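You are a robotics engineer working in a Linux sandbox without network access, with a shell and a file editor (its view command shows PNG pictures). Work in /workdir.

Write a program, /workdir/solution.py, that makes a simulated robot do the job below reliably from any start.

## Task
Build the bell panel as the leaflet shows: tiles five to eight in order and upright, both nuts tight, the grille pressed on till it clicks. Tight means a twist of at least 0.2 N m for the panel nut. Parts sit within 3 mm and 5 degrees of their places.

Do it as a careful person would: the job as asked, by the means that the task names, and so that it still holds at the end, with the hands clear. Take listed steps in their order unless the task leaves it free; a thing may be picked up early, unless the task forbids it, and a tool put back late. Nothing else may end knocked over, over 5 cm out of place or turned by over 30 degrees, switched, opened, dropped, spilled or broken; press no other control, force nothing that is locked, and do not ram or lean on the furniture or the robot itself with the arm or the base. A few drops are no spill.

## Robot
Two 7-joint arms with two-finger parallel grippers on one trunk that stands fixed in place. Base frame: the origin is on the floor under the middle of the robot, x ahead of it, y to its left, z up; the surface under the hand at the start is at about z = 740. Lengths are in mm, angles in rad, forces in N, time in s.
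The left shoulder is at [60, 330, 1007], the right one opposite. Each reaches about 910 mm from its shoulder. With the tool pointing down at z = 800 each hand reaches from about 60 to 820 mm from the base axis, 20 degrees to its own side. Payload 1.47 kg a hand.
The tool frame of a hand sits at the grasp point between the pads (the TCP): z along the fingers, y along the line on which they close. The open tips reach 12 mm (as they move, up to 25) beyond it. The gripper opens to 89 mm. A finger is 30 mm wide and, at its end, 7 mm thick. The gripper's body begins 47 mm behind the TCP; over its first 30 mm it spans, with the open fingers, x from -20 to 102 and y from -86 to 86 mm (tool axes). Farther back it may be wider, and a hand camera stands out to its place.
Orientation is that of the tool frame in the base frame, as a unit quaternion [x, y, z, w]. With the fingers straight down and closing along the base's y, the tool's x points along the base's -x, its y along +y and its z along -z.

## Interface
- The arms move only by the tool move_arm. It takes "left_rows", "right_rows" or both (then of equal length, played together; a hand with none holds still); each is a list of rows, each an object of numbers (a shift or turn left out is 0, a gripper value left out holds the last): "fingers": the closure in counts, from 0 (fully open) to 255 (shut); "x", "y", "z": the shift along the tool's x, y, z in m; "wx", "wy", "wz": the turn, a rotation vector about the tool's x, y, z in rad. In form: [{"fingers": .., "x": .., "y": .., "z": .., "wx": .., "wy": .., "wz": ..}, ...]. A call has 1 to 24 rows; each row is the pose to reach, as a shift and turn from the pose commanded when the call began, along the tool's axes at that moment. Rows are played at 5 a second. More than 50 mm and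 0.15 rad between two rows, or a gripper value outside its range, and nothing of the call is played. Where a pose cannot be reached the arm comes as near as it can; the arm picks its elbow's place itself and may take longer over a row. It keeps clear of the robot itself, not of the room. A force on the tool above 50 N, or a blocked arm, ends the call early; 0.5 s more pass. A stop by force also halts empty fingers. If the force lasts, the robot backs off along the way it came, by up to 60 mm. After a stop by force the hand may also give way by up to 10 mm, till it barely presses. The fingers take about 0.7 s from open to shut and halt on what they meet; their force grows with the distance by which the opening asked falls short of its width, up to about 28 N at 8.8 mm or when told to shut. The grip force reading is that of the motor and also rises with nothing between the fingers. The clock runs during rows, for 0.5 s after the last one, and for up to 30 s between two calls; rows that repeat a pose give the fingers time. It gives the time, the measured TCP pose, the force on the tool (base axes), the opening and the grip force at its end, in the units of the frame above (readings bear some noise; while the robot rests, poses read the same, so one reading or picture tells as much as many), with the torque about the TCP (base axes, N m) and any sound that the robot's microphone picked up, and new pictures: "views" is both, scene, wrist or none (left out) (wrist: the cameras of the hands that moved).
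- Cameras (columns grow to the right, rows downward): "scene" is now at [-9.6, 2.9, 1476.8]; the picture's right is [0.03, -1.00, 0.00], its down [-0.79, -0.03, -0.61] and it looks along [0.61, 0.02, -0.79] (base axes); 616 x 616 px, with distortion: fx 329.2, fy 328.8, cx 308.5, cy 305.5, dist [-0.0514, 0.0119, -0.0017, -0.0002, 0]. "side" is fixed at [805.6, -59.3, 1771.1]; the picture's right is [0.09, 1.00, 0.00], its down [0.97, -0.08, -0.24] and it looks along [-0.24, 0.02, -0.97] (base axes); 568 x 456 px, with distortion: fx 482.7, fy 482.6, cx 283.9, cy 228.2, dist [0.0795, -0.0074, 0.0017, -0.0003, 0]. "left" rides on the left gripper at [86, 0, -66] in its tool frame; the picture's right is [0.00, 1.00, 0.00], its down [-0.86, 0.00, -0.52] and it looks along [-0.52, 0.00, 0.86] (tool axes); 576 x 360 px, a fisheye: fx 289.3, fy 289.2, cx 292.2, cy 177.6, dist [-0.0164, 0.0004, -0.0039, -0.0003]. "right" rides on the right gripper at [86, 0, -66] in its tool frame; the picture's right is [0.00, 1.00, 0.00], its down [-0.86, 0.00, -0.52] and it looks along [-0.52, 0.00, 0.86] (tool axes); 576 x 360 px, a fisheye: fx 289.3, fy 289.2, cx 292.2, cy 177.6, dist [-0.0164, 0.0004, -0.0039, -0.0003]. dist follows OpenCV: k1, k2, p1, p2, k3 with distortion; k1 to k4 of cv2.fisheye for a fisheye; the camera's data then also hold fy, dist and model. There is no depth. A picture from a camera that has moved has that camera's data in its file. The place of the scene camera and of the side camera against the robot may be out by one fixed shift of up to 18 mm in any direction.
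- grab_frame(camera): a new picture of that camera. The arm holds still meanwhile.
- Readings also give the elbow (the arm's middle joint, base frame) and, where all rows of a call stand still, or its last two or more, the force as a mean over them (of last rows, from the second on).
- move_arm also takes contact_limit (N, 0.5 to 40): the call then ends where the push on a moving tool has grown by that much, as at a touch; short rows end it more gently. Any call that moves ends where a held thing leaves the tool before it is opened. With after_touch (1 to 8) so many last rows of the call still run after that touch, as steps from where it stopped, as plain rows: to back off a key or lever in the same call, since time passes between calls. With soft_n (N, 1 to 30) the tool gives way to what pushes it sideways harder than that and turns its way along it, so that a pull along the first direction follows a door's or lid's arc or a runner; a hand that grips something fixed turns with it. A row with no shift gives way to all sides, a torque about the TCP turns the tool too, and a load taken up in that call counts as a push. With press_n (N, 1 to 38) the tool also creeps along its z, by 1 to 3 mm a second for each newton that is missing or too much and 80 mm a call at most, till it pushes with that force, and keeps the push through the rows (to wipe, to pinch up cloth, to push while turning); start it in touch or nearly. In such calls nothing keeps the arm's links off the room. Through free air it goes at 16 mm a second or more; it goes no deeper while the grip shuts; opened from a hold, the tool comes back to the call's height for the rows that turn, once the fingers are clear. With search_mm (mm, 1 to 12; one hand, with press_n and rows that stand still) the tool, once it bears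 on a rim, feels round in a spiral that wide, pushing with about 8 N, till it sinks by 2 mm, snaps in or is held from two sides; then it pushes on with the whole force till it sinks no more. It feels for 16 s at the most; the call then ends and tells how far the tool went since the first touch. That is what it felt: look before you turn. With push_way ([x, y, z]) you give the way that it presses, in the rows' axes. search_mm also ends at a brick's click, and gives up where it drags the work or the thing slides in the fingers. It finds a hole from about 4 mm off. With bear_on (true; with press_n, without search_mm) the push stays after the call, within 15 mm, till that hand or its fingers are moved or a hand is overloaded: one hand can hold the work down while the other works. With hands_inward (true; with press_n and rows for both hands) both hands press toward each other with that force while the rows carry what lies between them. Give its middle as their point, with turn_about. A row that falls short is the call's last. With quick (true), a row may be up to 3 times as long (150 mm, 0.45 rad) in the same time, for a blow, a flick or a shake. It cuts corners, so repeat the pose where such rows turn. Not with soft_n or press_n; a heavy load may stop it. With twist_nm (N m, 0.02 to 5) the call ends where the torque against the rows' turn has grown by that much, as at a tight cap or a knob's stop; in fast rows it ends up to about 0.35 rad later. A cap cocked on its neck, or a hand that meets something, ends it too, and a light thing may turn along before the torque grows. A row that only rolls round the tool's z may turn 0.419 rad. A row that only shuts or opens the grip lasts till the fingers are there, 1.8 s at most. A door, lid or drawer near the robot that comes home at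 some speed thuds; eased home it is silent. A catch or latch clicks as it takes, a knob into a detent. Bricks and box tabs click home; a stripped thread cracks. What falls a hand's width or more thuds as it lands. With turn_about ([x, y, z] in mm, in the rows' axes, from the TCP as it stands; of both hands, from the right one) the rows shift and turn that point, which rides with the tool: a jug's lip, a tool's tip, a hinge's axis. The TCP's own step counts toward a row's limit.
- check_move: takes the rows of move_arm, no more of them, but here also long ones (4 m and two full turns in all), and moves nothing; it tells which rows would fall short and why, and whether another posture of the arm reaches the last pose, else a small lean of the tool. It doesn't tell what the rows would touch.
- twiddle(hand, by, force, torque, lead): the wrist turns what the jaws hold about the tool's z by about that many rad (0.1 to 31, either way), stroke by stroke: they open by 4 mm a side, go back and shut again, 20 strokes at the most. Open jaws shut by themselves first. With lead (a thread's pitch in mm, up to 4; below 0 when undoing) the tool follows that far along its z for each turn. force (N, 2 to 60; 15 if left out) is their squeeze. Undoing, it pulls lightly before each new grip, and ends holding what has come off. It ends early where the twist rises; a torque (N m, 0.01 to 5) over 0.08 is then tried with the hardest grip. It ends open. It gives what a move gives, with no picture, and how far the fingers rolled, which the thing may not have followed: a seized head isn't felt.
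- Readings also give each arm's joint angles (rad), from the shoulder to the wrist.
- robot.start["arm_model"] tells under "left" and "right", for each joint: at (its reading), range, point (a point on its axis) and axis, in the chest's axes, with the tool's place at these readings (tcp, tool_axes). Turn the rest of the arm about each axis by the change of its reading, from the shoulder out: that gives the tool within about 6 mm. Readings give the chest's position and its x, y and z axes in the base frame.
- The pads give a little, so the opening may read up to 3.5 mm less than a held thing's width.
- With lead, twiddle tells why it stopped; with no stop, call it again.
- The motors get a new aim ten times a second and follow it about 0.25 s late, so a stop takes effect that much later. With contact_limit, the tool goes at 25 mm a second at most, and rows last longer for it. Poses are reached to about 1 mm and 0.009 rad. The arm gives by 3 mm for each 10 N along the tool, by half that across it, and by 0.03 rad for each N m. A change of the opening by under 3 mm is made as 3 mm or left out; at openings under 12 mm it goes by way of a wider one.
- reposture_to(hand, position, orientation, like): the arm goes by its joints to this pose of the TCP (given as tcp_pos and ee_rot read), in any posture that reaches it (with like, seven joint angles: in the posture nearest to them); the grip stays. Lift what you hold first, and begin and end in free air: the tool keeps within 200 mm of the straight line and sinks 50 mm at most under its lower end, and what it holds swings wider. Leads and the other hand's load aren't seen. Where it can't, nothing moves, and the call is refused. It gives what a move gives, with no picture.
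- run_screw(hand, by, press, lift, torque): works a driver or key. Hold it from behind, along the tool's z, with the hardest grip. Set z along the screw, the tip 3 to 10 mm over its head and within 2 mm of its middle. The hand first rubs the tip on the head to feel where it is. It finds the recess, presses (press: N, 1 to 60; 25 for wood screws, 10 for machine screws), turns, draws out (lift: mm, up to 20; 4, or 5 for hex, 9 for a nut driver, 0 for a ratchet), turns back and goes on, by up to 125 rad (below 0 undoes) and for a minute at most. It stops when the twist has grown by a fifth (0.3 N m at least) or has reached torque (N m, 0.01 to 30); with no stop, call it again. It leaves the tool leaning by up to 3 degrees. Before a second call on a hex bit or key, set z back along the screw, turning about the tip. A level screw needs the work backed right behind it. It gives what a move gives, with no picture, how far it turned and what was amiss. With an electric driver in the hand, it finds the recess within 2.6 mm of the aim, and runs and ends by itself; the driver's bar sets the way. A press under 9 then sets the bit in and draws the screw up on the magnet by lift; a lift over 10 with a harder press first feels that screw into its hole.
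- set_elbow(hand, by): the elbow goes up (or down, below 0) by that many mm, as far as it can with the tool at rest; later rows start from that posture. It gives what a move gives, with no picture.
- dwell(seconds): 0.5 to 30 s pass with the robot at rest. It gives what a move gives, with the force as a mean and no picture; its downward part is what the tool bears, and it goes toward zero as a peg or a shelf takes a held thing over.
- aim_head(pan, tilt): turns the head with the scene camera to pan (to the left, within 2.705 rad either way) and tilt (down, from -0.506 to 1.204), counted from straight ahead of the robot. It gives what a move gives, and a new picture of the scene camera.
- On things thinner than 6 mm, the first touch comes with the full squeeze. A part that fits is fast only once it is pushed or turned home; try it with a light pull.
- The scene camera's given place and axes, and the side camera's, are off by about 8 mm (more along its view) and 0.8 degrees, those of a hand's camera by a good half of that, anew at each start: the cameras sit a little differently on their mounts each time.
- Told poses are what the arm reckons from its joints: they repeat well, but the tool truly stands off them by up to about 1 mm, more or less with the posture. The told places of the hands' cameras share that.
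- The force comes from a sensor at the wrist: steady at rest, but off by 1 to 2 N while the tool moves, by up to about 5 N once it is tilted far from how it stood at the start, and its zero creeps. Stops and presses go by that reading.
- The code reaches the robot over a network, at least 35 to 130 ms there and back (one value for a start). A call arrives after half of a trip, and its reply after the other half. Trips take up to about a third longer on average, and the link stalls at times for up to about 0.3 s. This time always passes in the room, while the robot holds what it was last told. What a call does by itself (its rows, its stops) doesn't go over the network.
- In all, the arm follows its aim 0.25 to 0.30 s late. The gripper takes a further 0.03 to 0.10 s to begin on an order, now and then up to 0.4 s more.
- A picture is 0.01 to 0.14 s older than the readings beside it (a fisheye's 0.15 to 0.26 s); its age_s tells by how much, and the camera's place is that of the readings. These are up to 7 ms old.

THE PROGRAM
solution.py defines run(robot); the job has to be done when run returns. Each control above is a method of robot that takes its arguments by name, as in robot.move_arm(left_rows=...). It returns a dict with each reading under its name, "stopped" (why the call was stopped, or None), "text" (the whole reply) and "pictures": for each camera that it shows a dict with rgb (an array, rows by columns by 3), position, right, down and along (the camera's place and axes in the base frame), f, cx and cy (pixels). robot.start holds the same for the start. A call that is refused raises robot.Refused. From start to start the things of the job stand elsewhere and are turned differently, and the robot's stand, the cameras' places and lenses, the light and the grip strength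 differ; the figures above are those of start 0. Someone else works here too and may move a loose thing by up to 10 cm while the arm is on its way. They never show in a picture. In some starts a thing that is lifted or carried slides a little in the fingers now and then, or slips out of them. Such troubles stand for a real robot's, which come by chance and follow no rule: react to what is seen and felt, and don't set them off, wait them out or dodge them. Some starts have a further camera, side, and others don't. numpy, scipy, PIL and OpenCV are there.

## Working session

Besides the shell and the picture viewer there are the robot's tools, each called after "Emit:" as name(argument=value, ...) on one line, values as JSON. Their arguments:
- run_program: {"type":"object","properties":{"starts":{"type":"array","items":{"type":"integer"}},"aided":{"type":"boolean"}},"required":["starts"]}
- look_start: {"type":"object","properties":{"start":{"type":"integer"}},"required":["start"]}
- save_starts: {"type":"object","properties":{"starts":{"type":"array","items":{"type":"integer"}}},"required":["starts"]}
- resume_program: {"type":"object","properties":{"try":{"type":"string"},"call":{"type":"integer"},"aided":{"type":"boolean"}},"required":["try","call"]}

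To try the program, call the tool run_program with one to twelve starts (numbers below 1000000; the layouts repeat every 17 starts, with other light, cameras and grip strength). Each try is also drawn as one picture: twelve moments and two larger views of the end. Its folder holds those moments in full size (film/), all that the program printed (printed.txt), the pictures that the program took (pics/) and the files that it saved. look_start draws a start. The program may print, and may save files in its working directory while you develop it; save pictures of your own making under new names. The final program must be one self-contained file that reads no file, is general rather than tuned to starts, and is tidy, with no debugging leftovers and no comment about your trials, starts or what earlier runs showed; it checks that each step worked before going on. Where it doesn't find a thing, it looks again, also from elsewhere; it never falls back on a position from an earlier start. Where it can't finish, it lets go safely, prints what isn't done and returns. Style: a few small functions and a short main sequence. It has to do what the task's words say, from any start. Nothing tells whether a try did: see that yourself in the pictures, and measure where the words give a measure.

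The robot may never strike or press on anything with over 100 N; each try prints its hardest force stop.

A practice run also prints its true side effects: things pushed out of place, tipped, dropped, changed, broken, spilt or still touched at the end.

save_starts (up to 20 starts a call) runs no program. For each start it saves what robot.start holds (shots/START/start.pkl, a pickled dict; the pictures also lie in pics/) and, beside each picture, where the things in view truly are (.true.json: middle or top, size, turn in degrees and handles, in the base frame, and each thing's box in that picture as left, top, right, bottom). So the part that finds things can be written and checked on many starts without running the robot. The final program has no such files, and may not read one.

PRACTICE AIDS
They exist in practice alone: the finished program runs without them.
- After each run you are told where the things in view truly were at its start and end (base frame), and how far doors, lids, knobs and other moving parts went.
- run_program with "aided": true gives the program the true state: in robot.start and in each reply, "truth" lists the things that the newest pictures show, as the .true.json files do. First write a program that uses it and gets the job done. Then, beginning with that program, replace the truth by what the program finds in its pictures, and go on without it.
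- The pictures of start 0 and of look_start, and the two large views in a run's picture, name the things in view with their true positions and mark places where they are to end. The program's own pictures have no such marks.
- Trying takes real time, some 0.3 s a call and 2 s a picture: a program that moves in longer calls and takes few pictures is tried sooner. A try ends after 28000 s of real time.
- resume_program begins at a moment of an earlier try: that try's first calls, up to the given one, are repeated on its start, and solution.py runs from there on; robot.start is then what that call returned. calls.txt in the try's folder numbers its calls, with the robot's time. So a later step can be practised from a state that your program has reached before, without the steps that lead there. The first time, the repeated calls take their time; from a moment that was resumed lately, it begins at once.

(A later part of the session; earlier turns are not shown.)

```bash
cd /workdir && sed -n 1,530p dev/bell.py
```

```text
"""Builds the bell panel: speaker, lamp, tiles, buttons, face plate, nuts and grille, in the leaflet's order.

Each part is found by fitting its edges to pictures of the wrist cameras. A part that has fallen over, or
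that the right arm for its place cannot reach, is first stood up on a free spot of the board.
Lengths are in mm; poses are 4 x 4 matrices in the base frame.
"""
import functools
import itertools

import cv2
import numpy as np
from numpy.linalg import inv, norm
from scipy.spatial.transform import Rotation

X, Y, Z = np.eye(3)
TABLE, BOARD, BATTENS, CASE = 740.0, 752.0, 760.0, 776.0
ABOVE_ALL = 810.0


# ---------------------------------------------------------------- poses

def pose(place=(0, 0, 0), turn=(0, 0, 0)):
    """A 4 x 4 pose from a place and a rotation vector or matrix."""
    result = np.eye(4)
    turn = np.asarray(turn, float)
    result[:3, :3] = turn if turn.ndim == 2 else cv2.Rodrigues(turn)[0]
    result[:3, 3] = place
    return result


def turned(axis, degrees):
    return pose(turn=np.radians(degrees) * np.asarray(axis, float))


def pointing_down(place, way):
    """A tool pose with the fingers straight down, turned about the vertical by so many degrees."""
    return pose(place) @ turned(Z, way) @ turned(Y, 180)


def raised(frame, by):
    return pose((0, 0, by)) @ frame


def apply(frame, points):
    return points @ frame[:3, :3].T + frame[:3, 3]


def rotvec(frame):
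    return Rotation.from_matrix(frame[:3, :3]).as_rotvec()


def unit(v):
    return v / (norm(v, axis=-1, keepdims=True) + 1e-9)


def tilt(frame):
    return np.degrees(np.arccos(np.clip(frame[2, 2], -1, 1)))


def bearing(way):
    return np.degrees(np.arctan2(way[1], way[0]))


def heading(frame):
    return bearing(frame[:, 0])


def ramp(value, low, high):
    return np.clip((value - low) / (high - low), 0, 1)


def grid(*axes):
    return np.stack(np.meshgrid(*axes, indexing="ij"), -1).reshape(-1, len(axes))


# ---------------------------------------------------------------- shapes

def ring(z, a, b=None, at=(0, 0)):
    """The corners of a circle of radius a, or of a rectangle of half sides a and b."""
    if b is None:
        angle = np.linspace(0, 2 * np.pi, 12 if a < 5 else 24 if a < 15 else 48, endpoint=False)
        return np.c_[at[0] + a * np.cos(angle), at[1] + a * np.sin(angle), 0 * angle + z]
    return np.array([[at[0] + i * a, at[1] + j * b, z] for i, j in ((1, 1), (-1, 1), (-1, -1), (1, -1))], float)


class Shape:
    """Convex pieces (paint, rings from the bottom up), with rings and dabs of paint on faces that look up or down."""

    def __init__(self, *pieces, top=None, marks=(), dabs=(), step=2.0):
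        self.step, self.solids, edges, skin = step, [], [], []
        self.pieces = [np.vstack(rings) for _, rings in pieces]
        self.corners, self.paints = np.vstack(self.pieces), {paint for paint, _ in pieces}
        self.round = len(pieces[0][1][0]) > 4
        for paint, rings in pieces:
            r = np.array(rings)
            ahead = np.roll(r, -1, 1)
            sides = unit(np.cross(ahead[:-1] - r[:-1], r[1:] - r[:-1]))
            faces = np.concatenate([0 * r[:1] - Z, sides, 0 * r[:1] + Z])
            normals = faces.reshape(-1, 3)
            planes = np.c_[normals, (normals * np.concatenate([r[:1], r]).reshape(-1, 3)).sum(1)]
            self.solids.append(np.unique(planes.round(3), axis=0))
            edges += zip(*(v.reshape(-1, 3) for v in (r, ahead, faces[:-1], faces[1:])))
            edges += zip(*(v.reshape(-1, 3) for v in (r[:-1], r[1:], sides, np.roll(sides, 1, 1))))
            hubs = 0 * r + r.mean(1, keepdims=True)
            loops = np.concatenate([hubs[:1], r, hubs[-1:]])
            for low, high, face in zip(loops[:-1], loops[1:], faces):
                for *quad, normal in zip(low, np.roll(low, -1, 0), high, np.roll(high, -1, 0), face):
                    coat = PAINTS.index(top if top and normal[2] > 0.99 else paint)
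                    skin += [(*point, *normal, area, coat) for point, area in self.patches(*quad)]
        for mark, way in marks:
            edges += [(a, b, way * Z, 0 * Z) for a, b in zip(mark, np.roll(mark, -1, 0))]
        self.skin = np.array(skin + [(0, 0, z, 0, 0, way, 1, PAINTS.index(paint)) for paint, z, way in dabs])
        self.edges = np.array([(a + u * (b - a), (b - a) / len(self.cuts(a, b)), n, m)
                               for a, b, n, m in edges for u in self.cuts(a, b)])

    def cuts(self, a, b, coarse=1):
        count = max(1, round(norm(b - a) / self.step / coarse))
        return (np.arange(count) + 0.5) / count

    def patches(self, a, b, c, d):
        """Cuts the face between the sides ab and cd into small patches; gives their middles and areas."""
        rows = self.cuts((a + b) / 2, (c + d) / 2, 2)
        for left, right in ((a + u * (c - a), b + u * (d - b)) for u in rows):
            spots = self.cuts(left, right, 2)
            area = norm(right - left) * norm(c + d - a - b) / 2 / len(spots) / len(rows)
            yield from ((left + v * (right - left), area) for v in spots)

    def depth(self, points, way, inset=0.0):
        """How far from each point, along its way, the shape ends; 0 where the way misses it."""
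        result = np.zeros(len(points))
        for planes in self.solids:
            rate = way @ planes[:, :3].T + 1e-9
            length = (planes[:, 3] - inset - points @ planes[:, :3].T) / rate
            leave = np.where(rate > 0, length, np.inf).min(1)
            result = np.maximum(result, np.where(leave > np.where(rate < 0, length, -np.inf).max(1), leave, 0))
        return result

    def inside(self, frame, points):
        """How deep each point lies in the shape at this pose; below 0 for those outside."""
        points = apply(inv(frame), points)
        return np.max([(planes[:, 3] - points @ planes[:, :3].T).min(1) for planes in self.solids], axis=0)

    def hides(self, points, eye):
        return self.depth(points, unit(eye - points), 0.3) > 0

    def seen_edges(self, eye):
        """Points and steps of the outline and of the sharp creases that eye sees."""
        point, stride, n, m = self.edges.transpose(1, 0, 2)
        way = unit(eye - point)
        a, b = (way * n).sum(1), (way * m).sum(1)
        keep = (a * b < 0) | (((n * m).sum(1) < 0.3) & (np.maximum(a, b) > 0.1))
        keep[keep] = ~self.hides(point[keep], eye)
        return point[keep], stride[keep]

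    def seen_skin(self, eye):
        """Points, seen areas and paints of the faces that eye sees."""
        facing = (unit(eye - self.skin[:, :3]) * self.skin[:, 3:6]).sum(1)
        keep = facing > 0.3
        keep[keep] = ~self.hides(self.skin[keep, :3], eye)
        return self.skin[keep, :3], self.skin[keep, 6] * facing[keep], self.skin[keep, 7].astype(int)


PAINTS = ["yellow", "green", "blue", "red", "orange", "black", "grey", "white", "metal", "hole", "brass", "brown"]


def paint_maps(rgb):
    """How much each pixel looks like each paint; rgb is scaled so that the table is white."""
    hue, colour, value = cv2.split(cv2.cvtColor(rgb, cv2.COLOR_RGB2HSV))

    def tone(middle, width):
        return 1 - ramp(np.abs((hue - middle + 180) % 360 - 180), width, width + 6)

    def dip(width):
        return ramp(cv2.morphologyEx(np.log(value + 0.1), cv2.MORPH_BLACKHAT, np.ones((width, width))), 0.1, 0.45)

    plain = 1 - ramp(colour, 0.13, 0.24)
    cool = np.maximum(plain, tone(215, 60) * (1 - ramp(colour, 0.25, 0.35)))
    maps = [tone(49, 6) * ramp(colour, 0.35, 0.55), tone(132, 22) * ramp(colour, 0.2, 0.3),
            tone(213, 12) * ramp(colour, 0.28, 0.4), tone(3, 9) * ramp(colour, 0.28, 0.42),
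            tone(26, 9) * np.maximum(ramp(colour, 0.52, 0.7), ramp(colour, 0.15, 0.3) * ramp(value, 0.8, 1)),
            np.maximum(1 - ramp(value, 0.22, 0.36), dip(7) * (1 - ramp(value, 0.4, 0.55))),
            cool * ramp(value, 0.12, 0.2) * (1 - ramp(value, 0.45, 0.62)),
            plain * ramp(value, 0.35, 0.5), 0.45 + 0.4 * cool, dip(21),
            np.maximum(tone(44, 10) * ramp(colour, 0.3, 0.5), ramp(value, 1.1, 1.3)),
            tone(25, 12) * ramp(colour, 0.12, 0.2) * (1 - ramp(colour, 0.42, 0.5))]
    return np.array(maps, np.float32)


def block(paint, a, b, bevel):
    return Shape((paint, [ring(-11.5, a - 1.2, b - 1.2), ring(-10, a, b), ring(9.5, a, b),
                          ring(11.5, a - bevel, b - bevel)]))


PARTS = {"lamp": 1, "5": 1, "6": 1, "7": 1, "8": 1, "grille": 1, "speaker": 1, "button": 4, "nut": 2}
TILES, TILE_X, STUD_X = ("5", "6", "7", "8"), (-90, -52, 52, 90), (-122, 122)
SHAPES = {
    "speaker": Shape(("black", [ring(-11, 18.8), ring(-9.5, 20), ring(11, 20)]),
                     top="metal", marks=[(ring(11, 16.6), 1)]),
    "lamp": block("orange", 16, 6, 1.5),
    "5": block("yellow", 13, 10, 1.5), "6": block("green", 13, 10, 1.5),
    "7": block("blue", 13, 10, 1.5), "8": block("red", 13, 10, 1.5),
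    "button": Shape(("black", [ring(-13, 8.8), ring(-11.5, 10), ring(-1.5, 10)]),
                    ("white", [ring(-1.5, 8), ring(10, 8), ring(13, 6.2)])),
    "nut": Shape(("metal", [ring(-1.5, 13.2), ring(6.5, 13.2)]), ("metal", [ring(-6.5, 6.5), ring(-1.5, 6.5)]),
                 marks=[(ring(6.5, 13.5), 1), (ring(6.5, 2.6), 1), (ring(-6.5, 2.8), -1)] * 2,
                 dabs=[("hole", 6.5, 1), ("hole", -6.5, -1)]),
    "grille": Shape(("grey", [ring(-6, 28), ring(4.2, 28), ring(6, 25)]), marks=[(ring(-6, 25), -1)]),
    "plate": Shape(("brass", [ring(-4, 137, 50), ring(0, 137, 50)]),
                   ("brass", [ring(0, 24.5, at=(0, -6)), ring(12, 24.5, at=(0, -6))]), step=5,
                   marks=[(ring(12, 21, at=(0, -6)), 1), (ring(0, 17.2, 7.2, (0, 36)), 1)]
                   + [(ring(0, 14.2, 11.2, (x, 20)), 1) for x in TILE_X]
                   + [(ring(0, 9, at=(x, -22)), 1) for x in TILE_X]),
    "case": Shape(("metal", [ring(-24, 137, 50), ring(0, 137, 50)]), step=5,
                  marks=[(ring(0, 20.6, at=(0, -6)), 1), (ring(0, 16.6, 6.6, (0, 36)), 1)]
                  + [(ring(0, 13.6, 10.6, (x, 20)), 1) for x in TILE_X]
                  + [(ring(0, 10.6, at=(x, -22)), 1) for x in TILE_X]),
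    "board": Shape(("brown", [ring(-12, 160, 350), ring(0, 160, 350)]), step=20),
}


# ---------------------------------------------------------------- pictures

def tip_reach(opening):
    """How far the finger tips reach beyond the TCP."""
    return np.interp(opening, [0, 26, 37, 51, 68, 89], [25, 25.2, 24.4, 22.9, 19.4, 12.1])


class Camera:
    """What is learnt about a wrist camera: how it truly sits, and what it makes of white."""

    def __init__(self):
        self.mount, self.white = np.eye(4), np.full(3, 180, np.float32)


class View:
    """A wrist picture and the place from which it was taken."""

    def __init__(self, picture, camera, tool, opening):
        self.picture, self.camera, self.tool, self.maps = picture, camera, tool, {}
        self.told = pose(picture["position"], np.array([picture[k] for k in ("right", "down", "along")]).T)
        self.rgb = cv2.GaussianBlur(picture["rgb"], (0, 0), 0.7)
        self.log = np.log(cv2.GaussianBlur(picture["rgb"].astype(np.float32), (0, 0), 0.7) + 20)
        self.open = np.zeros(self.rgb.shape[:2], np.uint8)
        self.open[2:-2, 2:-2] = 1
        half, tip = opening / 2, tip_reach(opening)
        for side in (-1, 1):
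            for corners in (grid((-17, 17), (half - 1, half + 12), (tip - 40, tip + 1)),
                            np.r_[grid((-22, 22), (half, half + 24), (tip - 36,)), grid((-22, 22), (10, 86), (-47,))]):
                outline = self.project(apply(tool, corners * (1, side, 1))).astype(np.int32)
                cv2.fillConvexPoly(self.open, cv2.convexHull(outline), 0)
        rows, columns = np.indices(self.open.shape)
        self.open[np.hypot(columns - picture["cx"], rows - picture["cy"]) > 1.03 * picture["f"]] = 0

    @property
    def pose(self):
        return self.told @ self.camera.mount

    def project(self, points, frame=None):
        """The pixels of points in the base frame."""
        frame, p = self.pose if frame is None else frame, self.picture
        local = ((points - frame[:3, 3]) @ frame[:3, :3]).astype(np.float32)
        radius = np.hypot(local[..., 0], local[..., 1]) + 1e-6
        angle = np.arctan2(radius, local[..., 2])
        angle *= np.polyval(np.float32([*p["dist"][::-1], 1]), np.minimum(angle * angle, 2))
        offset = local[..., :2] * (angle / radius)[..., None]
        return offset * np.float32([p["f"], p["fy"]]) + np.float32([p["cx"], p["cy"]])

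    def index(self, pixels):
        (height, width), whole = self.open.shape, (pixels + 0.5).astype(int)
        return whole[..., 1].clip(0, height - 1), whole[..., 0].clip(0, width - 1)

    def sample(self, image, pixels):
        return cv2.remap(image, pixels.astype(np.float32), None, cv2.INTER_CUBIC, borderMode=cv2.BORDER_REPLICATE)

    def paints(self):
        """For each paint, how much each pixel looks like it, from -50 to 50."""
        if "paint" not in self.maps:
            self.maps["paint"] = np.int8(100 * self.open * (paint_maps(self.rgb / self.camera.white) - 0.5))
        return self.maps["paint"]

    def edge_maps(self, slack):
        """For eight directions, whether such an edge passes within slack pixels of each pixel."""
        if slack not in self.maps:
            gx, gy = (cv2.Sobel(self.log, -1, *d, scale=1 / 8) for d in ((1, 0), (0, 1)))
            xx, xy, yy = (gx * gx).sum(2), (gx * gy).sum(2), (gy * gy).sum(2)
            size = np.sqrt(xx + yy)
            ridge = cv2.morphologyEx(size, cv2.MORPH_TOPHAT, np.ones((7, 7)))
            strength = ramp(ridge, 0.008, 0.04) * (size > 0.8 * cv2.dilate(size, np.ones((3, 3))))
            disc = cv2.getStructuringElement(cv2.MORPH_ELLIPSE, (2 * slack + 1,) * 2)
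            maps = []
            for c, s in zip(np.cos(np.arange(8) * np.pi / 8), np.sin(np.arange(8) * np.pi / 8)):
                share = (s * s * xx - 2 * c * s * xy + c * c * yy) / (xx + yy + 1e-9)
                near = cv2.dilate((strength * share ** 4).astype(np.float32), disc)
                maps.append(np.int8(100 * self.open * (cv2.GaussianBlur(near, (0, 0), 0.7 * slack) - 0.35)))
            self.maps[slack] = np.array(maps)
        return self.maps[slack]

    def unhidden(self, points, covers):
        """Which points none of the covers, each a shape and its pose, hides."""
        keep = np.ones(len(points), bool)
        for cover, where in covers:
            keep &= ~cover.hides(apply(inv(where), points), apply(inv(where), self.pose[:3, 3]))
        return keep

    def edges_of(self, shape, frame, covers=()):
        """The edge points of a shape that this view shows, their pixels and their steps in pixels."""
        points, strides = shape.seen_edges(apply(inv(frame), self.pose[:3, 3]))
        keep = self.unhidden(apply(frame, points), covers)
        points, strides = points[keep], strides[keep]
        pixels = self.project(apply(frame, points))
        return points, pixels, self.project(apply(frame, points + strides)) - pixels

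    def nearest_edges(self, pixels, strides, reach):
        """For each pixel, the normal, the way along it to the likeliest edge, and that edge's strength."""
        along = unit(strides)
        normal = along[:, ::-1] * (-1, 1)
        way = np.arange(-reach - 3, reach + 3.1, 0.5)
        line = pixels[:, None] + way[:, None] * normal[:, None]
        profile = sum(self.sample(self.log, line + k * along[:, None]) for k in (-1.5, 0, 1.5)) / 3
        slope = norm(profile[:, 2:] - profile[:, :-2], axis=2)
        a, b, c = slope[:, 4:-6], slope[:, 5:-5], slope[:, 6:-4]
        ridge = (b - np.minimum(slope[:, :-10], slope[:, 10:])) * (b >= a) * (b >= c)
        way = way[6:-6] + 0.25 * np.clip((a - c) / np.minimum(a - 2 * b + c, -1e-6), -1, 1)
        best = np.arange(len(pixels)), (ramp(ridge, 0.006, 0.08) ** 0.7 * np.exp(-(way / reach) ** 2)).argmax(1)
        return normal, way[best], ramp(ridge[best], 0.008, 0.035) * self.open[self.index(pixels)]


# ---------------------------------------------------------------- fitting shapes to pictures

FREE = (8, 8, 8, 0.3, 0.3, 0.3)
FLAT = (8, 8, 1e-3, 1e-5, 1e-5, 0.3)
LEVEL = (2, 2, 1, 1e-5, 1e-5, 0.02)
IN_GRIP = (1, 0.1, 1, 0.003, 0.05, 0.003)
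IN_SEAT = (1, 1, 1, 0.01, 0.01, 0.03)
MOUNT = (3, 3, 6, 0.01, 0.01, 0.01)
SURE, LIKELY, POSSIBLE = 0.62, 0.5, 0.38


def scan(views, shape, frames, radius, covers=()):
    """Shifts each pose about within a radius; gives each one's best place, the likeliest first."""
    scale = np.mean([v.picture["f"] / norm(v.pose[:3, 3] - frames[0][:3, 3]) for v in views])
    slack = 3 if radius > 40 else 2 if scale > 1.3 else 1
    steps = np.linspace(-radius, radius, 1 + 2 * int(np.ceil(radius * scale / (slack + 2))))
    shifts, found = grid(steps, steps, [0]), []
    for frame in frames:
        score = np.zeros(len(shifts))
        for view in views:
            points, _, strides = view.edges_of(shape, frame, covers)
            pick = slice(None, None, max(1, len(points) // 40))
            lengths = norm(strides[pick], axis=1)
            bins = np.round(np.arctan2(strides[pick, 1], strides[pick, 0]) * 8 / np.pi).astype(int) % 8
            pixels = view.project(apply(frame, points[pick]) + shifts[:, None])
            score += view.edge_maps(slack)[(bins, *view.index(pixels))] @ lengths / (100 * lengths.sum() + 1e-6)
            points, areas, paints = shape.seen_skin(apply(inv(frame), view.pose[:3, 3]))
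            pick = slice(None, None, max(1, len(points) // 30))
            pixels = view.project(apply(frame, points[pick]) + shifts[:, None])
            score += view.paints()[(paints[pick], *view.index(pixels))] @ areas[pick] / (200 * areas[pick].sum() + 1e-6)
        found.append((score.max(), pose(shifts[score.argmax()]) @ frame))
    return [frame for _, frame in sorted(found, key=lambda f: -f[0])]


def refine(views, shape, frame, give=FREE, covers=(), axes=np.eye(3), reach=4, with_mount=False):
    """Moves a pose till the shape's edges lie on those seen; give says how freely, along and about the axes.

    With with_mount, the mount of the views' camera is corrected as well."""
    spread = np.array(give + (MOUNT if with_mount else ()))
    probes = np.diag(([0.2] * 3 + [0.002] * 3) * (len(spread) // 6))
    total = np.zeros(len(spread))

    def moved(change):
        return pose(frame[:3, 3] + axes @ change[:3], pose(turn=axes @ change[3:6])[:3, :3] @ frame[:3, :3])

    def mount(view, change):
        return view.camera.mount @ pose(change[6:9], change[9:]) if with_mount else view.camera.mount

    for within in [r for r in (8, 6, 4, 3, 2, 1.5, 1.5) if r <= reach]:
        rows, gaps, weights = [np.zeros((0, len(spread)))], [[]], [[]]
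        for view in views:
            points, pixels, strides = view.edges_of(shape, frame, covers)
            if len(points):
                normal, gap, strength = view.nearest_edges(pixels, strides, within)
                shifts = [view.project(apply(moved(d), points), view.told @ mount(view, d)) - pixels for d in probes]
                rows.append((np.array(shifts) * normal).sum(2).T / probes.diagonal() * spread)
                gaps.append(gap)
                weights.append(strength * np.minimum(norm(strides, axis=1) / 4, 1))
        rows, gaps, weights = np.vstack(rows), np.concatenate(gaps), np.concatenate(weights)
        step = np.zeros(len(spread))
        for scale in within / np.array([1, 2, 3, 3]):
            weighted = rows.T * (weights / (1 + ((gaps - rows @ step) / scale) ** 2))
            step = np.linalg.solve(weighted @ rows + np.eye(len(spread)), weighted @ gaps - total)
        total += step
        frame, views[0].camera.mount = moved(step * spread), mount(views[0], step * spread)
    return frame


class Fit:
    """A pose of a thing, with the shares of its edges and of its least fitting paint that the views bear out."""

    def __init__(self, views, kind, frame, covers=()):
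        self.kind, self.pose, self.place = kind, frame, frame[:3, 3]
        met, length, whole, painted = 0, 1e-6, 1e-6, np.zeros((2, len(PAINTS)))
        for view in views:
            points, pixels, strides = view.edges_of(SHAPES[kind], frame, covers)
            if len(points):
                _, gap, strength = view.nearest_edges(pixels, strides, 2)
                lengths = norm(strides, axis=1) * view.open[view.index(pixels)]
                met += lengths @ (strength * np.exp(-(gap / 1.1) ** 2))
                length, whole = length + lengths.sum(), whole + norm(strides, axis=1).sum()
                points, areas, paints = SHAPES[kind].seen_skin(apply(inv(frame), view.pose[:3, 3]))
                index = view.index(view.project(apply(frame, points)))
                areas = areas * view.open[index] * view.unhidden(apply(frame, points), covers)
                shares = view.paints()[(paints, *index)] / 100
                painted += [np.bincount(paints, weights, len(PAINTS)) for weights in (areas * shares, areas)]
        self.edges = met / length * (length > 0.15 * whole)
        self.paint = min((0.5 + share / area for share, area in painted.T if area > 0), default=0)
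        self.quality = self.edges * ramp(self.paint, 0.15, 0.6)
        self.merit = (self.edges - 0.3) * length ** 0.7 * np.sqrt(self.paint)


def calibrate(camera, far, close, case):
    """Finds how a camera truly sits from far and close views of the case, and gives the case's pose."""
    shape, results = SHAPES["case"], []
    for shift in (0 * Z, 9 * Z, -9 * Z, 5 * X, -5 * X, 5 * Y, -5 * Y, 16 * Z, -16 * Z):
        camera.mount = pose(shift)
        frame = scan(far, shape, [case @ turned(Z, way) for way in range(-3, 4)], 16)[0]
        for views in (far, far + close, far + close):
            frame = refine(views, shape, frame, FLAT, reach=8, with_mount=True)
        results.append((Fit(close, "case", frame).edges, camera.mount, frame))
        if results[-1][0] > 0.75:
            break
    _, camera.mount, case = max(results, key=lambda result: result[0])
    return case


def attitudes(kind, leaning):
    """The ways in which a part can rest, also leaning on something if asked for, each at several headings."""
    if kind == "plate":
        return ([turned(Z, way) for way in range(0, 360, 8)]
                + [turned(Z, way) @ turned(X, lean) for way in range(-106, -73, 8) for lean in (-26, -13, 13, 26)])
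    if not SHAPES[kind].round:
        leans = [turned(axis, lean) for axis in (X, Y) for lean in (90,) + leaning * (25, 45, 65, -25, -45, -65)]
        return [turned(Z, way) @ lean for lean in [np.eye(4)] + leans for way in range(0, 180, 15)]
    leans = {"button": (97,), "nut": (33, 90), "speaker": (15, 30, 90), "grille": (12, 24, 90)}[kind]
    leans += leaning * (20, 45, 68, 115, 138, 160)
    return [np.eye(4), turned(X, 180)] + [turned(Z, way) @ turned(X, lean) for lean in leans
                                          for way in range(0, 360, 20 if 45 < lean < 135 else 30)]


def resting(kind, attitude, spot=(0, 0), level=0):
    """The pose in which a part in this attitude rests on a level at a spot."""
    return pose((*spot[:2], level - apply(attitude, SHAPES[kind].corners)[:, 2].min())) @ attitude


def digit_evidence(views, kind, frame):
    """How far the views speak for (above 0) or against a tile's digit standing upright on its top at this pose."""
    drawn = np.full((200, 180), 255, np.uint8)
    cv2.putText(drawn, kind, (44, 134), cv2.FONT_HERSHEY_SIMPLEX, 4.6, 0, 19)
    cv2.rectangle(drawn, (37, 158), (143, 170), 0, -1)
    drawn = cv2.GaussianBlur(cv2.resize(drawn, (45, 50), interpolation=cv2.INTER_AREA), (0, 0), 1.2)[5:-4, 5:-5]
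    face = grid(np.arange(9, -9.7, -0.4), np.arange(-8, 8.1, 0.4), [11.5])[:, (1, 0, 2)]
    face = apply(frame, face).reshape(47, 41, 3)
    total, weights = np.zeros((47, 41), np.float32), 1e-6
    for view in views:
        pixels = view.project(face)
        facing = unit(view.pose[:3, 3] - face[23, 20]) @ frame[:3, 2]
        weight = max(0, facing - 0.15) * view.open[view.index(pixels)].min()
        patch = view.sample(view.rgb, pixels).max(2)
        total += np.float32(weight * patch / (np.percentile(patch, 75) + 1))
        weights += weight
    match = cv2.matchTemplate(total, drawn.astype(np.float32), cv2.TM_CCOEFF_NORMED).max()
    return (match * ramp(total[10:-10, 10:-10].std() / weights, 0, 0.06) - 0.4) * ramp(weights, 0, 0.4)


def flips(frame):
    """The poses in which a block fills the same room."""
    return [frame, frame @ turned(Z, 180), frame @ turned(X, 180), frame @ turned(Y, 180)]


def lamp_pose(bench, lamp):
    """The lamp's ends look alike. Its top is the upper one, or lies off the board's edge, or as the hand left it."""
    outward = apply(inv(bench.board), lamp.place) / (160, 350, 1e9)
    outward = bench.board[:3, :3] @ np.where(np.abs(outward) > 0.97, np.sign(outward), 0)
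    return max(flips(lamp.pose), key=lambda frame: frame[:3, 2] @ (2 * Z + outward + bench.last_top))


def locate(bench, views, kind, spot, radius, leaning=False):
    """The best fit of a part that rests on the bench within a radius of a spot."""
    if not views:
        return Fit([], kind, pose(spot))
    shape, covers = SHAPES[kind], bench.covers()
    levels = [BOARD, BATTENS, CASE, CASE + 14] if kind == "plate" else bench.levels(spot)
    frames = [resting(kind, attitude, spot, level) for attitude in attitudes(kind, leaning) for level in levels]
    frames = [f for f in scan(views, shape, frames, radius, covers) if bench.buried(kind, f) < 0.3] or frames
    firsts = np.unique(np.round([frame[2, :3] for frame in frames], 1) + 0, axis=0, return_index=True)[1]
    frames = [refine(views, shape, frame, FREE, covers, reach=8 if kind == "plate" else 4)
              for i, frame in enumerate(frames) if i < 4 or i in firsts]
    fits = [Fit(views, kind, frame, covers) for frame in frames if bench.buried(kind, frame) < 0.12]
    for fit in fits:
        if kind in TILES:
            evidence, fit.pose = max(((digit_evidence(views, kind, f), f) for f in flips(fit.pose)), key=lambda e: e[0])
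            fit.merit *= 1 + evidence
        else:
            fit.pose = lamp_pose(bench, fit) if kind == "lamp" else fit.pose
            fit.merit *= 1.15 if tilt(fit.pose) < 10 else 1
    best = max(fits, key=lambda fit: fit.merit, default=Fit([], kind, pose(spot)))
    for level in levels:
        frame = resting(kind, turned(Z, heading(best.pose)), best.place, level)
        if tilt(best.pose) < (1.5 if kind == "plate" else 10) and abs(frame[2, 3] - best.place[2]) < 3:
            flat = Fit(views, kind, refine(views, shape, frame, FLAT, covers), covers)
            return flat if flat.edges > best.edges - 0.12 else best
    return best


def striking_spots(views, points, masks):
    """For each kind of part, those of a grid of points that stand out in its paints, the strongest first."""
    total, weights = 0, 1e-3
    for view, mask in zip(views, masks):
        index = view.index(view.project(points))
        flat = cv2.blur(view.log[index], (2, 2))
        odd = np.array([[norm(cv2.morphologyEx(flat, way, np.ones(line)), axis=2) for line in ((1, 45), (45, 1))]
                        for way in (cv2.MORPH_TOPHAT, cv2.MORPH_BLACKHAT)]).min(1).max(0)
        odd = cv2.morphologyEx(ramp(odd, 0.15, 0.6) * mask, cv2.MORPH_OPEN, np.ones((3, 3)))
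        weight = view.open[index] * (0.1 + 0.9 * mask) * (300 / norm(points - view.pose[:3, 3], axis=2)) ** 4
        total = total + weight * odd * (view.paints()[(slice(None), *index)] / 100 + 0.5)
        weights = weights + weight
    spots = {}
    for kind in PARTS:
        own = [np.float32(total[PAINTS.index(paint)] / weights) for paint in SHAPES[kind].paints]
        score = np.prod([cv2.GaussianBlur(m, (0, 0), SHAPES[kind].corners.max() / 4) for m in own], 0) ** (1 / len(own))
        peaks = (score == cv2.dilate(score, np.ones((15, 15)))) & (score > 0.03)
```

```bash
cd /workdir && sed -n 530,1000p dev/bell.py
```

```text
        peaks = (score == cv2.dilate(score, np.ones((15, 15)))) & (score > 0.03)
        spots[kind] = points[peaks][np.argsort(-score[peaks])]
    return spots


# ---------------------------------------------------------------- arms

OPEN, NOTHING = 89.0, np.zeros((0, 3))


class Stuck(Exception):
    """The job cannot go on."""


@functools.lru_cache(None)
def hand_points(opening):
    """Points on the outside of a hand, in its tool frame; those of its body stand a little proud."""
    half, tip = opening / 2, tip_reach(opening)
    across, body = np.linspace(-15, 15, 7), np.linspace(-1, 1, 15)
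    finger = np.vstack([grid(across, (half, half + 4, half + 7.5), (tip,)),
                        grid(across, (half, half + 12), (tip - 9, tip - 22)),
                        grid(across * 1.4, (half, half + 14, half + 28), (tip - 36, tip - 50))])
    wide = 70 + opening / 5
    box = np.vstack([grid(np.linspace(-23, 25, 5), wide * body, (-44, -77)),
                     grid(np.linspace(25, 105, 8), 40 * body, (-44, -77, -100))])
    return np.vstack([finger, finger * (1, -1, 1), box] + [ring(z, 49) for z in (-77, -100, -125, -150)])


def hovering(tool, opening, load=NOTHING):
    """The pose straight above this one in which the hand and its load are clear of all on the board."""
    return raised(tool, max(0, ABOVE_ALL - apply(tool, np.vstack([hand_points(round(opening)), load]))[:, 2].min()))


class Arm:
    """One arm: its readings, its kinematics and its plain moves."""

    def __init__(self, robot, side, bench):
        self.robot, self.side, self.bench, self.sign = robot, side, bench, 1 if side == "left" else -1
        self.model = {key: np.array(value) for key, value in robot.start["arm_model"][side].items()}
        self.chest = np.array(robot.start["chest position"])
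        self.shoulder = self.chest + self.model["point"][0]
        self.camera, self.case, self.resting = Camera(), None, None
        self.clicked, self.load, self.failures = False, NOTHING, []
        self.note(robot.start)

    @property
    def other(self):
        return self.bench.arms[self.sign > 0]

    def note(self, reply, aim=None):
        """Takes in a reply; aim is the commanded pose, which rows count from, if the arm got there."""
        side = self.side
        self.tool = pose(reply[side + "_tcp_pos"], Rotation.from_quat(reply[side + "_ee_rot"]).as_matrix())
        self.joints, self.opening = np.array(reply[side + "_joint angles"]), reply[side + "_opening"]
        self.stopped = reply.get("stopped") or ""
        if "left the tool" in self.stopped:
            self.load = NOTHING
        self.clicked |= any(sound in str(reply.get("heard")) for sound in ("snap", "click"))
        self.arrived = aim is not None and not self.stopped and norm(aim[:3, 3] - self.tool[:3, 3]) < 2.5
        self.aim = aim if self.arrived else self.tool
        return reply

    def chain(self, joints):
        """The tool's pose, and a point and the axis of each joint, at these joint angles."""
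        frame, points, axes = pose(self.chest), [], []
        for axis, point, angle in zip(self.model["axis"], self.model["point"], joints - self.model["at"]):
            points.append(apply(frame, point))
            axes.append(frame[:3, :3] @ axis)
            turn = cv2.Rodrigues(axis * angle)[0]
            frame = frame @ pose(point - turn @ point, turn)
        return frame @ pose(self.model["tcp"], self.model["tool_axes"].T), np.array(points), np.array(axes)

    def posture(self, tool):
        """Joint angles for a tool pose, with the elbow straight up and clear of limits; None if there are none."""
        wrist = apply(tool, -247 * Z) - self.shoulder
        if not 230 < norm(wrist) < 740 or wrist[0] < 90:
            return None
        roll = (bearing(tool[:, 1]) - bearing(wrist) + 270) % 360 - 180
        joints = np.radians([-self.sign * bearing(wrist), 6, 0, 115, 0, 52, self.sign * roll])
        for _ in range(30):
            now, points, axes = self.chain(joints)
            error = np.r_[(tool - now)[:3, 3] / 200, rotvec(tool @ inv(now))]
            if norm(error) < 2e-3:
                joints[6] = (joints[6] + np.pi) % (2 * np.pi) - np.pi
                low, high = self.model["range"].T
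                easy = joints[3] > 0.55 and abs(joints[4]) < 2.3 and abs(joints[5]) > 0.15
                return joints if easy and np.all((low + 0.15 < joints) & (joints < high - 0.15)) else None
            rates = np.c_[np.cross(axes, now[:3, 3] - points) / 200, axes].T * (1, 1, 0, 1, 1, 1, 1)
            step = rates.T @ np.linalg.solve(rates @ rates.T + 1e-3 * np.eye(6), error)
            joints += step * min(1, 0.5 / np.abs(step).max())
        return None

    def balls(self, joints, whole=False):
        """Middles and radii of balls that cover the whole arm with its column, or else from its elbow on."""
        tool, points, _ = self.chain(joints)
        middles = np.vstack([points[0] - np.outer((210, 140, 70), Z), np.linspace(points[0], points[2], 4),
                             np.linspace(points[3], points[4], 6), apply(tool, np.outer((-270, -210, -150, -70), Z))])
        radii = np.array([70, 70, 80, 95, 90, 75, 65, 65, 65, 60, 60, 60, 80, 55, 52, 52, 100])
        return (middles, radii) if whole else (middles[7:], radii[7:])

    def play(self, rows, aim=None, **options):
        return self.note(self.robot.move_arm(**{self.side + "_rows": rows}, **options), aim)

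    def move(self, goal, pace=40, **options):
        """Moves in a straight line, at pace mm a row; tells whether it got there."""
        for _ in range(3):
            change = inv(self.aim) @ goal
            way = np.r_[change[:3, 3] / 1000, rotvec(change)]
            count = int(np.clip(np.ceil(max(norm(way[:3]) * 1000 / pace, norm(way[3:]) / 0.1)), 1, 23))
            rows = np.outer([*np.arange(1, count + 1) / count, 1], way).tolist()
            self.play([dict(zip(("x", "y", "z", "wx", "wy", "wz"), row)) for row in rows], goal, **options)
            if self.arrived or self.stopped:
                break
        return self.arrived

    def feel(self, goal, limit=4):
        """Moves slowly toward a pose till something is touched; gives the height left to go."""
        self.move(goal, pace=4, contact_limit=limit)
        return self.tool[2, 3] - goal[2, 3]

    def swing(self, goal, joints):
        """Goes to a pose by the joints; tells whether it got there."""
        try:
            self.note(self.robot.reposture_to(hand=self.side, position=goal[:3, 3].tolist(), like=joints.tolist(),
                                              orientation=Rotation.from_matrix(goal[:3, :3]).as_quat().tolist()), goal)
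        except self.robot.Refused:
            return False
        return not self.stopped and (self.arrived or self.move(goal))

    def grip(self, opening):
        counts = np.interp(opening, [0, 8.1, 18.9, 36.8, 54.1, 72, 88.8], [255, 230, 200, 150, 100, 50, 0])
        self.play([{"fingers": int(round(counts))}] * 4, self.aim)

    def look(self):
        reply = self.play([{"z": 0.0}], self.aim, views="wrist")
        return View(reply["pictures"][self.side], self.camera, self.tool, self.opening)


# ---------------------------------------------------------------- the leaflet's steps and the bench

class Step:
    """A part and its seat in the case's frame. It meets its hole entry mm above the seat; within slack it is in."""

    def __init__(self, kind, seat, entry=12, slack=5):
        self.kind, self.seat, self.entry, self.slack = kind, pose(seat), entry, slack
        self.name = "tile " + kind if kind in TILES else kind

    def seats(self):
        """The poses in the case's frame that count as seated."""
        step = 15 if SHAPES[self.kind].round else 180 if self.kind == "lamp" else 360
        return [self.seat @ turned(Z, way) for way in range(0, 360, step)]

    def met_by(self, frame):
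        """Whether a part at this pose in the case's frame is in its seat, or only needs making fast."""
        off = (frame - self.seat)[:3, 3]
        return (norm(off[:2]) < 3 and -3 < off[2] < (self.slack + 2 if self.kind in ("nut", "grille") else 2.5)
                and min(norm(rotvec(inv(seat) @ frame)) for seat in self.seats()) < 0.2)


POCKETS = ([Step("speaker", (0, -6, -1)), Step("lamp", (0, 36, -0.5))]
           + [Step(digit, (x, 20, -0.5)) for digit, x in zip(TILES, TILE_X)]
           + [Step("button", (x, -22, 1)) for x in TILE_X])
PLATE_STEP = Step("plate", (0, 0, 4), entry=21, slack=3)
STEPS = (POCKETS + [PLATE_STEP] + [Step("nut", (x, 0, 10.5), entry=17, slack=9.5) for x in STUD_X]
         + [Step("grille", (0, -6, 14), entry=8, slack=4)])
CASE_ON_BOARD = pose((55, 0, CASE - BOARD)) @ turned(Z, -90)
PLATE_ON_BOARD = pose((-95, 0, BATTENS + 4 - BOARD)) @ turned(Z, -90)
TABLE_FRONT, LEFT_WALL, LETTER_BOXES, LEAFLET = -208, 560, -570, 205


class Bench:
    """The arms, and where things are. The table's edge, the walls and the leaflet are reckoned from the board."""

    def __init__(self, robot):
        self.arms = [Arm(robot, "left", self), Arm(robot, "right", self)]
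        self.board = self.case = self.plate = None
        self.loose, self.fitted, self.ruled_out, self.hopeless, self.misses, self.last_top = [], [], [], [], 0, Z

    def nearest_arms(self, spot):
        return sorted(self.arms, key=lambda arm: norm((spot - arm.shoulder)[:2]))

    def steps_left(self):
        return [step for step in STEPS if step not in self.fitted]

    def seat(self, step):
        return (self.case @ step.seat)[:3, 3]

    def missing(self, kind):
        return max(0, PARTS[kind] - sum(thing.kind == kind for thing in self.fitted + self.loose))

    def forget(self, part):
        self.loose = [other for other in self.loose if other is not part]

    def covers(self):
        """The big things that hide others."""
        plate = [(SHAPES["plate"], self.case @ PLATE_STEP.seat)] if PLATE_STEP in self.fitted else []
        return [(SHAPES["board"], self.board), (SHAPES["case"], self.case)] + plate

    def levels(self, spot):
        """The heights on which a thing near this spot may rest."""
        def outside(frame, a, b):
            return (np.abs(apply(inv(frame), spot)[:2]) - (a, b)).max()

        edge, on_case = outside(self.board, 160, 350), outside(self.case, 137, 50) < 15
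        closed = PLATE_STEP in self.fitted
        near = {TABLE: edge > -30, BOARD: edge < 30, CASE + 4 * closed: on_case, CASE + 11: on_case,
                BATTENS + 4: not closed and (outside(self.plate, 137, 50) < 15 or outside(self.case, 110, 40) < 0)}
        return [level for level, possible in near.items() if possible]

    def buried(self, kind, frame):
        """The share of a part that would lie well inside the board, or the case but for its empty pockets."""
        points = apply(frame, SHAPES[kind].skin[::3, :3])
        floors = [("board", self.board, 2, BOARD), ("case", self.case, 2, CASE)]
        floors += [(step.kind, self.case @ step.seat, -3, CASE - 12) for step in POCKETS if step not in self.fitted]
        floor = np.full(len(points), TABLE)
        for thing, where, margin, level in floors:
            floor[SHAPES[thing].inside(where, points * (1, 1, 0) + (where[2, 3] - 6) * Z) > margin] = level
        return np.mean(points[:, 2] < floor - 4.5)

    def taken(self, place, margin):
        """Whether a known part stands at this place."""
        things = [(part.kind, part.place) for part in self.loose]
        things += [(step.kind, self.seat(step)) for step in self.fitted if step is not PLATE_STEP]
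        return any(norm((there - place)[:2]) < SHAPES[kind].corners.max() + margin
                   and place[2] < there[2] + SHAPES[kind].corners[:, 2].max() + 1 for kind, there in things)

    def new(self, fit, margin):
        """Whether a fit is neither a known part nor one that has been ruled out."""
        return not self.taken(fit.place, margin) and all(norm(p.place - fit.place) > 6 for p in self.ruled_out)

    def known(self, kind, near):
        """The loose part of this kind that lies nearest to a spot, if any is known."""
        return min((p for p in self.loose if p.kind == kind), key=lambda p: norm(p.place - near), default=None)

    def heights(self, without=None):
        """A map of heights with a cell for each mm, from 0 on in x and from -800 on in y."""
        things = [("board", self.board), ("case", self.case)] + [(s.kind, self.case @ s.seat) for s in self.fitted]
        things += [(part.kind, part.pose) for part in self.loose if part is not without]
        if PLATE_STEP not in self.fitted and (without is None or without.kind != "plate"):
            things += [("plate", self.plate)]
        blocks = [apply(frame, piece) for kind, frame in things for piece in SHAPES[kind].pieces]
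        blocks += [apply(self.case, ring(21, 4, at=(x, 0))) for x in STUD_X]
        blocks += [apply(self.board @ PLATE_ON_BOARD, ring(-4, 80, 50))]
        heights = np.full((1600, 1100), TABLE, np.float32)
        heights[:, :int(self.board[0, 3] + TABLE_FRONT - 15)] -= 60
        for block in sorted(blocks, key=lambda b: b[:, 2].max()):
            outline = cv2.convexHull(np.int32(block[:, :2] + (0.5, 800.5)))
            cv2.fillConvexPoly(heights, outline, float(block[:, 2].max()))
        return cv2.dilate(heights, np.ones((3, 3)))

    def overreach(self, points, radii=0):
        """How far balls reach into the side walls, and into the room left for the leaflet."""
        x, y, z = apply(inv(self.board), points).T
        walls = np.maximum(y + radii - LEFT_WALL, np.minimum(LETTER_BOXES - y + radii, x + radii + 285))
        return walls.max(), (x + radii - LEAFLET - 0.45 * np.maximum(z + 12, 50)).max()


def headroom(heights, points):
    """How far each point lies above the map of heights."""
    rows, columns = (points[..., 1] + 800.5).astype(int), (points[..., 0] + 0.5).astype(int)
    return points[..., 2] - heights[rows.clip(0, 1599), columns.clip(0, 1099)]


# ---------------------------------------------------------------- moving about; one arm works while the other waits

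def rest_pose(arm):
    place = np.array([310, arm.bench.board[1, 3] + 390 * arm.sign, 1020])
    return pointing_down(place, bearing(place - arm.shoulder) + 45 * arm.sign)


def clear_of_other(arm, joints):
    """Whether an arm at these joint angles keeps clear of the other one as it waits."""
    (middles, radii), (others, sizes) = arm.balls(joints), arm.other.balls(arm.other.resting, whole=True)
    return (norm(middles[:, None] - others, axis=2) - radii[:, None] - sizes).min() > 10


def trouble(arm, joints, points, heights, margin):
    """Infinite where the arm, with its hand at these points, would touch something; else a cost of coming near."""
    if joints is None or headroom(heights, points).min() < margin or not clear_of_other(arm, joints):
        return np.inf
    middles, radii = arm.balls(joints)
    walls, leaflet = np.maximum(arm.bench.overreach(middles[:-1], radii[:-1]), arm.bench.overreach(points))
    if walls > 0 or leaflet > 45 or (middles[:-2, 2] - radii[:-2]).min() < ABOVE_ALL - 10:
        return np.inf
    return max(0, leaflet) / 10 + max(0, abs(joints[6]) - 2.4) + max(0, 1.1 - joints[3])


def pose_cost(arm, tool, opening, heights):
    """The cost of coming straight down to a pose with this opening; infinite where that can't be done."""
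    points = apply(tool, hand_points(round(opening)))
    if headroom(heights, points).min() < 1:
        return np.inf
    joints, above = arm.posture(tool), arm.posture(raised(hovering(tool, opening), 15))
    if joints is None or above is None or np.abs(above - joints).max() > 0.6:
        return np.inf
    if not all(clear_of_other(arm, q) for q in np.linspace(arm.resting, above, 7)[3:]):
        return np.inf
    tight = headroom(heights, apply(tool, hand_points(round(opening) + 10))).min() < 1
    failures = sum(norm((tool - f)[:3, 3]) < 25 and norm(rotvec(inv(f) @ tool)) < 0.3 for f in arm.failures)
    return trouble(arm, joints, points, heights, 1) + tight + 12 * failures


def travel(arm, goal):
    """Goes through free air to a pose, higher up where the direct way isn't clear; tells whether it got there."""
    heights, points = arm.bench.heights(), np.vstack([hand_points(round(arm.opening)), arm.load])
    for height in (0, 870, 920, 980):
        start, end = (raised(f, max(0, height - f[2, 3])) for f in (arm.aim, goal))
        first, last = arm.posture(start) if height > arm.aim[2, 3] else arm.joints, arm.posture(end)
        if first is None or last is None:
            continue
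        path = np.linspace(first, last, 16)[2:]
        if all(trouble(arm, q, apply(arm.chain(q)[0], points), heights, 6) < np.inf for q in path):
            if (height <= arm.aim[2, 3] or arm.move(start)) and arm.swing(end, last):
                return height <= goal[2, 3] or arm.move(goal)
            if arm.stopped:
                return False
    return False


def rest(arm):
    """Takes an arm to where it waits."""
    goal = rest_pose(arm)
    if norm((goal - arm.tool)[:3, 3]) > 10 and not travel(arm, goal):
        arm.move(raised(arm.aim, 40))
        arm.swing(goal, arm.resting)


# ---------------------------------------------------------------- looking for things

FEW_STATIONS = [(-10, 320), (0, 120)]
MANY_STATIONS = [(-150, 350), (110, 370), (130, 200), (-140, 200), (-130, 60), (130, 60)]


def look_round(bench, spot, height, arm=None):
    """Four pictures of a spot, from all sides, with the hand at this height above it or as near as it gets."""
    arm = arm or bench.nearest_arms(spot)[0]
    rest(arm.other)
    arm.grip(OPEN)
    x, y = bench.board[:2, 3]
    way = np.array([min(max(spot[0], 270), x + 150), np.clip(spot[1], y - 440, y + 430)]) - arm.shoulder[:2]
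    place = arm.shoulder[:2] + unit(way) * np.clip(norm(way), 250, 680 - 0.2 * max(0, height - 830))
    rolls = (135, 45, -45, -135)[::1 if arm.joints[6] * arm.sign > 0 else -1]
    return [arm.look() for roll in rolls if travel(arm, pointing_down((*place, height), bearing(-way) + roll))]


def overview(arm, stations, height):
    """Pictures of the arm's side of the bench, taken from over these places on the board."""
    spots = [apply(arm.bench.board, np.array([x, y * arm.sign, 0])) for x, y in stations]
    return [view for spot in spots for view in look_round(arm.bench, spot, height, arm)]


def best_views(views, spot):
    """The four nearest of the views that show a spot."""
    showing = [view for view in views if view.open[view.index(view.project(spot + np.outer((0, 18), Z)))].all()]
    return sorted(showing, key=lambda view: norm(view.pose[:3, 3] - spot))[:4]


def find_bench(bench):
    """Finds the board and the case, at first in the pictures of the start."""
    views = [View(arm.robot.start["pictures"][arm.side], arm.camera, arm.tool, arm.opening) for arm in bench.arms]
    anywhere = [pose((x, y, BOARD)) @ turned(Z, way)
                for x, y, way in grid(range(400, 701, 100), range(-200, 301, 100), range(-12, 13, 4))]
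    for way in (None, 45, -45, 90):
        for arm in bench.arms if way else []:
            goal = pointing_down((380, 220 * arm.sign, 1120), way * arm.sign)
            views += [arm.look()] if arm.swing(goal, arm.posture(goal)) else []
        for view in views[-2:]:
            pixels = view.rgb[view.open > 0]
            view.camera.white = np.float32(np.median(pixels[pixels[:, 1] >= np.percentile(pixels[:, 1], 65)], axis=0))
        board = refine(views, SHAPES["board"], scan(views, SHAPES["board"], anywhere, 52)[0], FLAT, reach=8)
        guesses = [board @ CASE_ON_BOARD @ turned(Z, turn) for turn in range(-6, 7, 2)]
        case = refine(views, SHAPES["case"], scan(views, SHAPES["case"], guesses, 35)[0], FLAT)
        if max(Fit([view], "case", refine([view], SHAPES["case"], case, LEVEL)).edges for view in views) > 0.5:
            bench.board, bench.case, bench.plate = board, case, board @ PLATE_ON_BOARD
            for arm in bench.arms:
                arm.resting = arm.posture(rest_pose(arm))
            return
    raise Stuck("the case was not found")


def survey(bench):
    """Looks over the whole bench, calibrating each wrist camera on the case and the board on the way."""
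    seen, on_board = [], inv(bench.case) @ bench.board
    for arm in bench.arms:
        views = overview(arm, FEW_STATIONS, 950)
        close = look_round(bench, bench.case[:3, 3], 860, arm)
        if len(views) < 4 or len(close) < 3:
            raise Stuck("the bench cannot be looked over")
        bench.case = arm.case = calibrate(arm.camera, views, close, bench.case)
        bench.board, seen = bench.case @ on_board, seen + views + close
        for _ in range(3):
            bench.board = refine(seen, SHAPES["board"], bench.board, FLAT, bench.covers()[1:], reach=8)
        bare = apply(bench.board, grid(range(-140, 141, 10), np.r_[-330:-160:10, 170:340:10], [0]))
        colours = [v.rgb[v.index(v.project(bare))][v.open[v.index(v.project(bare))] > 0] for v in views]
        arm.camera.white = np.float32(np.median(np.vstack(colours), axis=0) / (0.6, 0.5, 0.43))
    bench.plate = bench.board @ PLATE_ON_BOARD
    find_plate(bench, seen)
    take_stock(bench, seen, bench.board[:3, 3], (230, 470), panel_too=False)


def find_plate(bench, views):
    """Finds the face plate where it lay, or else round about there."""
    shape, spot = SHAPES["plate"], bench.plate[:3, 3]
    views = best_views(views, spot) or views
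    if not views:
        return Fit([], "plate", bench.plate)
    frame = scan(views, shape, [bench.plate @ turned(Z, way) for way in (-4, 0, 4)], 15)[0]
    fit = Fit(views, "plate", refine(views, shape, frame, FLAT if tilt(frame) < 0.1 else FREE))
    if fit.edges < 0.6:
        fit = max(fit, locate(bench, views, "plate", spot, 130), key=lambda fit: fit.edges)
    if fit.edges > 0.45:
        bench.plate = fit.pose
    return fit


def ground_to_search(bench, views, middle, half, on_panel):
    """A grid of points round a spot, and for each view which of them it shows where a part could lie."""
    xs, ys = (np.arange(m - h, m + h, 2.0) for m, h in zip(middle, half))
    level = CASE + 10 if on_panel else BOARD + 8
    points, masks = grid(xs, ys, [level]).reshape(len(xs), len(ys), 3), []
    panel = [] if on_panel else [(bench.case, CASE), (bench.case, BOARD + 6), (bench.plate, bench.plate[2, 3])]
    for eye in (view.pose[:3, 3] for view in views):
        front, back, *over = (apply(inv(frame), eye + (points - eye) * (z - eye[2]) / (level - eye[2]))[..., :2]
                              for frame, z in [(bench.board, TABLE), (bench.board, level)] + panel)
        free = [front[..., 0] > TABLE_FRONT, back[..., 0] < LEAFLET + 10 + 70 * on_panel]
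        masks.append(np.all(free + [(np.abs(p) > (140, 53)).any(2) for p in over], axis=0).astype(np.float32))
    return points, masks


def take_stock(bench, views, middle, half, panel_too=True):
    """Notes the loose parts that the views show round a spot, in place of those known there before."""
    bench.loose = [p for p in bench.loose if p.quality > LIKELY and (np.abs(p.place - middle)[:2] > half).any()]
    found = [striking_spots(views, *ground_to_search(bench, views, middle, half, on_panel))
             for on_panel in range(1 + panel_too)]
    doubtful = []
    for kind in PARTS:
        free = [[spot for spot in spots[kind] if not bench.taken(spot, 0)] for spots in found]
        for spot in [spot for spots in free for spot in spots[:bench.missing(kind) + 10]]:
            if bench.missing(kind) and not bench.taken(spot, 0):
                fit = locate(bench, best_views(views, spot), kind, spot, max(22, SHAPES[kind].corners.max()))
                (bench.loose if fit.quality > SURE and bench.new(fit, 4) else doubtful).append(fit)
    for fit in sorted(doubtful, key=lambda f: -f.quality):
        if fit.quality > POSSIBLE and bench.missing(fit.kind) and bench.new(fit, 4):
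            bench.loose.append(fit)


def turn_up(bench, kind, views, middle, half):
    """Gives one by one what the views show round a spot that may be a part of this kind."""
    for _ in range(4) if views else ():
        take_stock(bench, views, middle, half)
        if not bench.known(kind, middle):
            return
        yield bench.known(kind, middle)


def candidates(bench, kind, near):
    """Gives one by one what may be a part of this kind: what is known, what lies near that, then all the rest."""
    if known := bench.known(kind, near):
        near = known.place
        yield known
        yield from turn_up(bench, kind, look_round(bench, near, 900), near, (130, 130))
    for stations, height in ((FEW_STATIONS, 950), (MANY_STATIONS, 900), (MANY_STATIONS, 860)):
        for arm in bench.nearest_arms(near):
            middle = apply(bench.board, 230 * arm.sign * Y)
            yield from turn_up(bench, kind, overview(arm, stations, height), middle, (250, 280))


def inspect_plate(bench):
    """Finds the face plate and measures it from close by."""
    for height in (870, 980, 870, 920, 870):
        spot = bench.plate[:3, 3]
```

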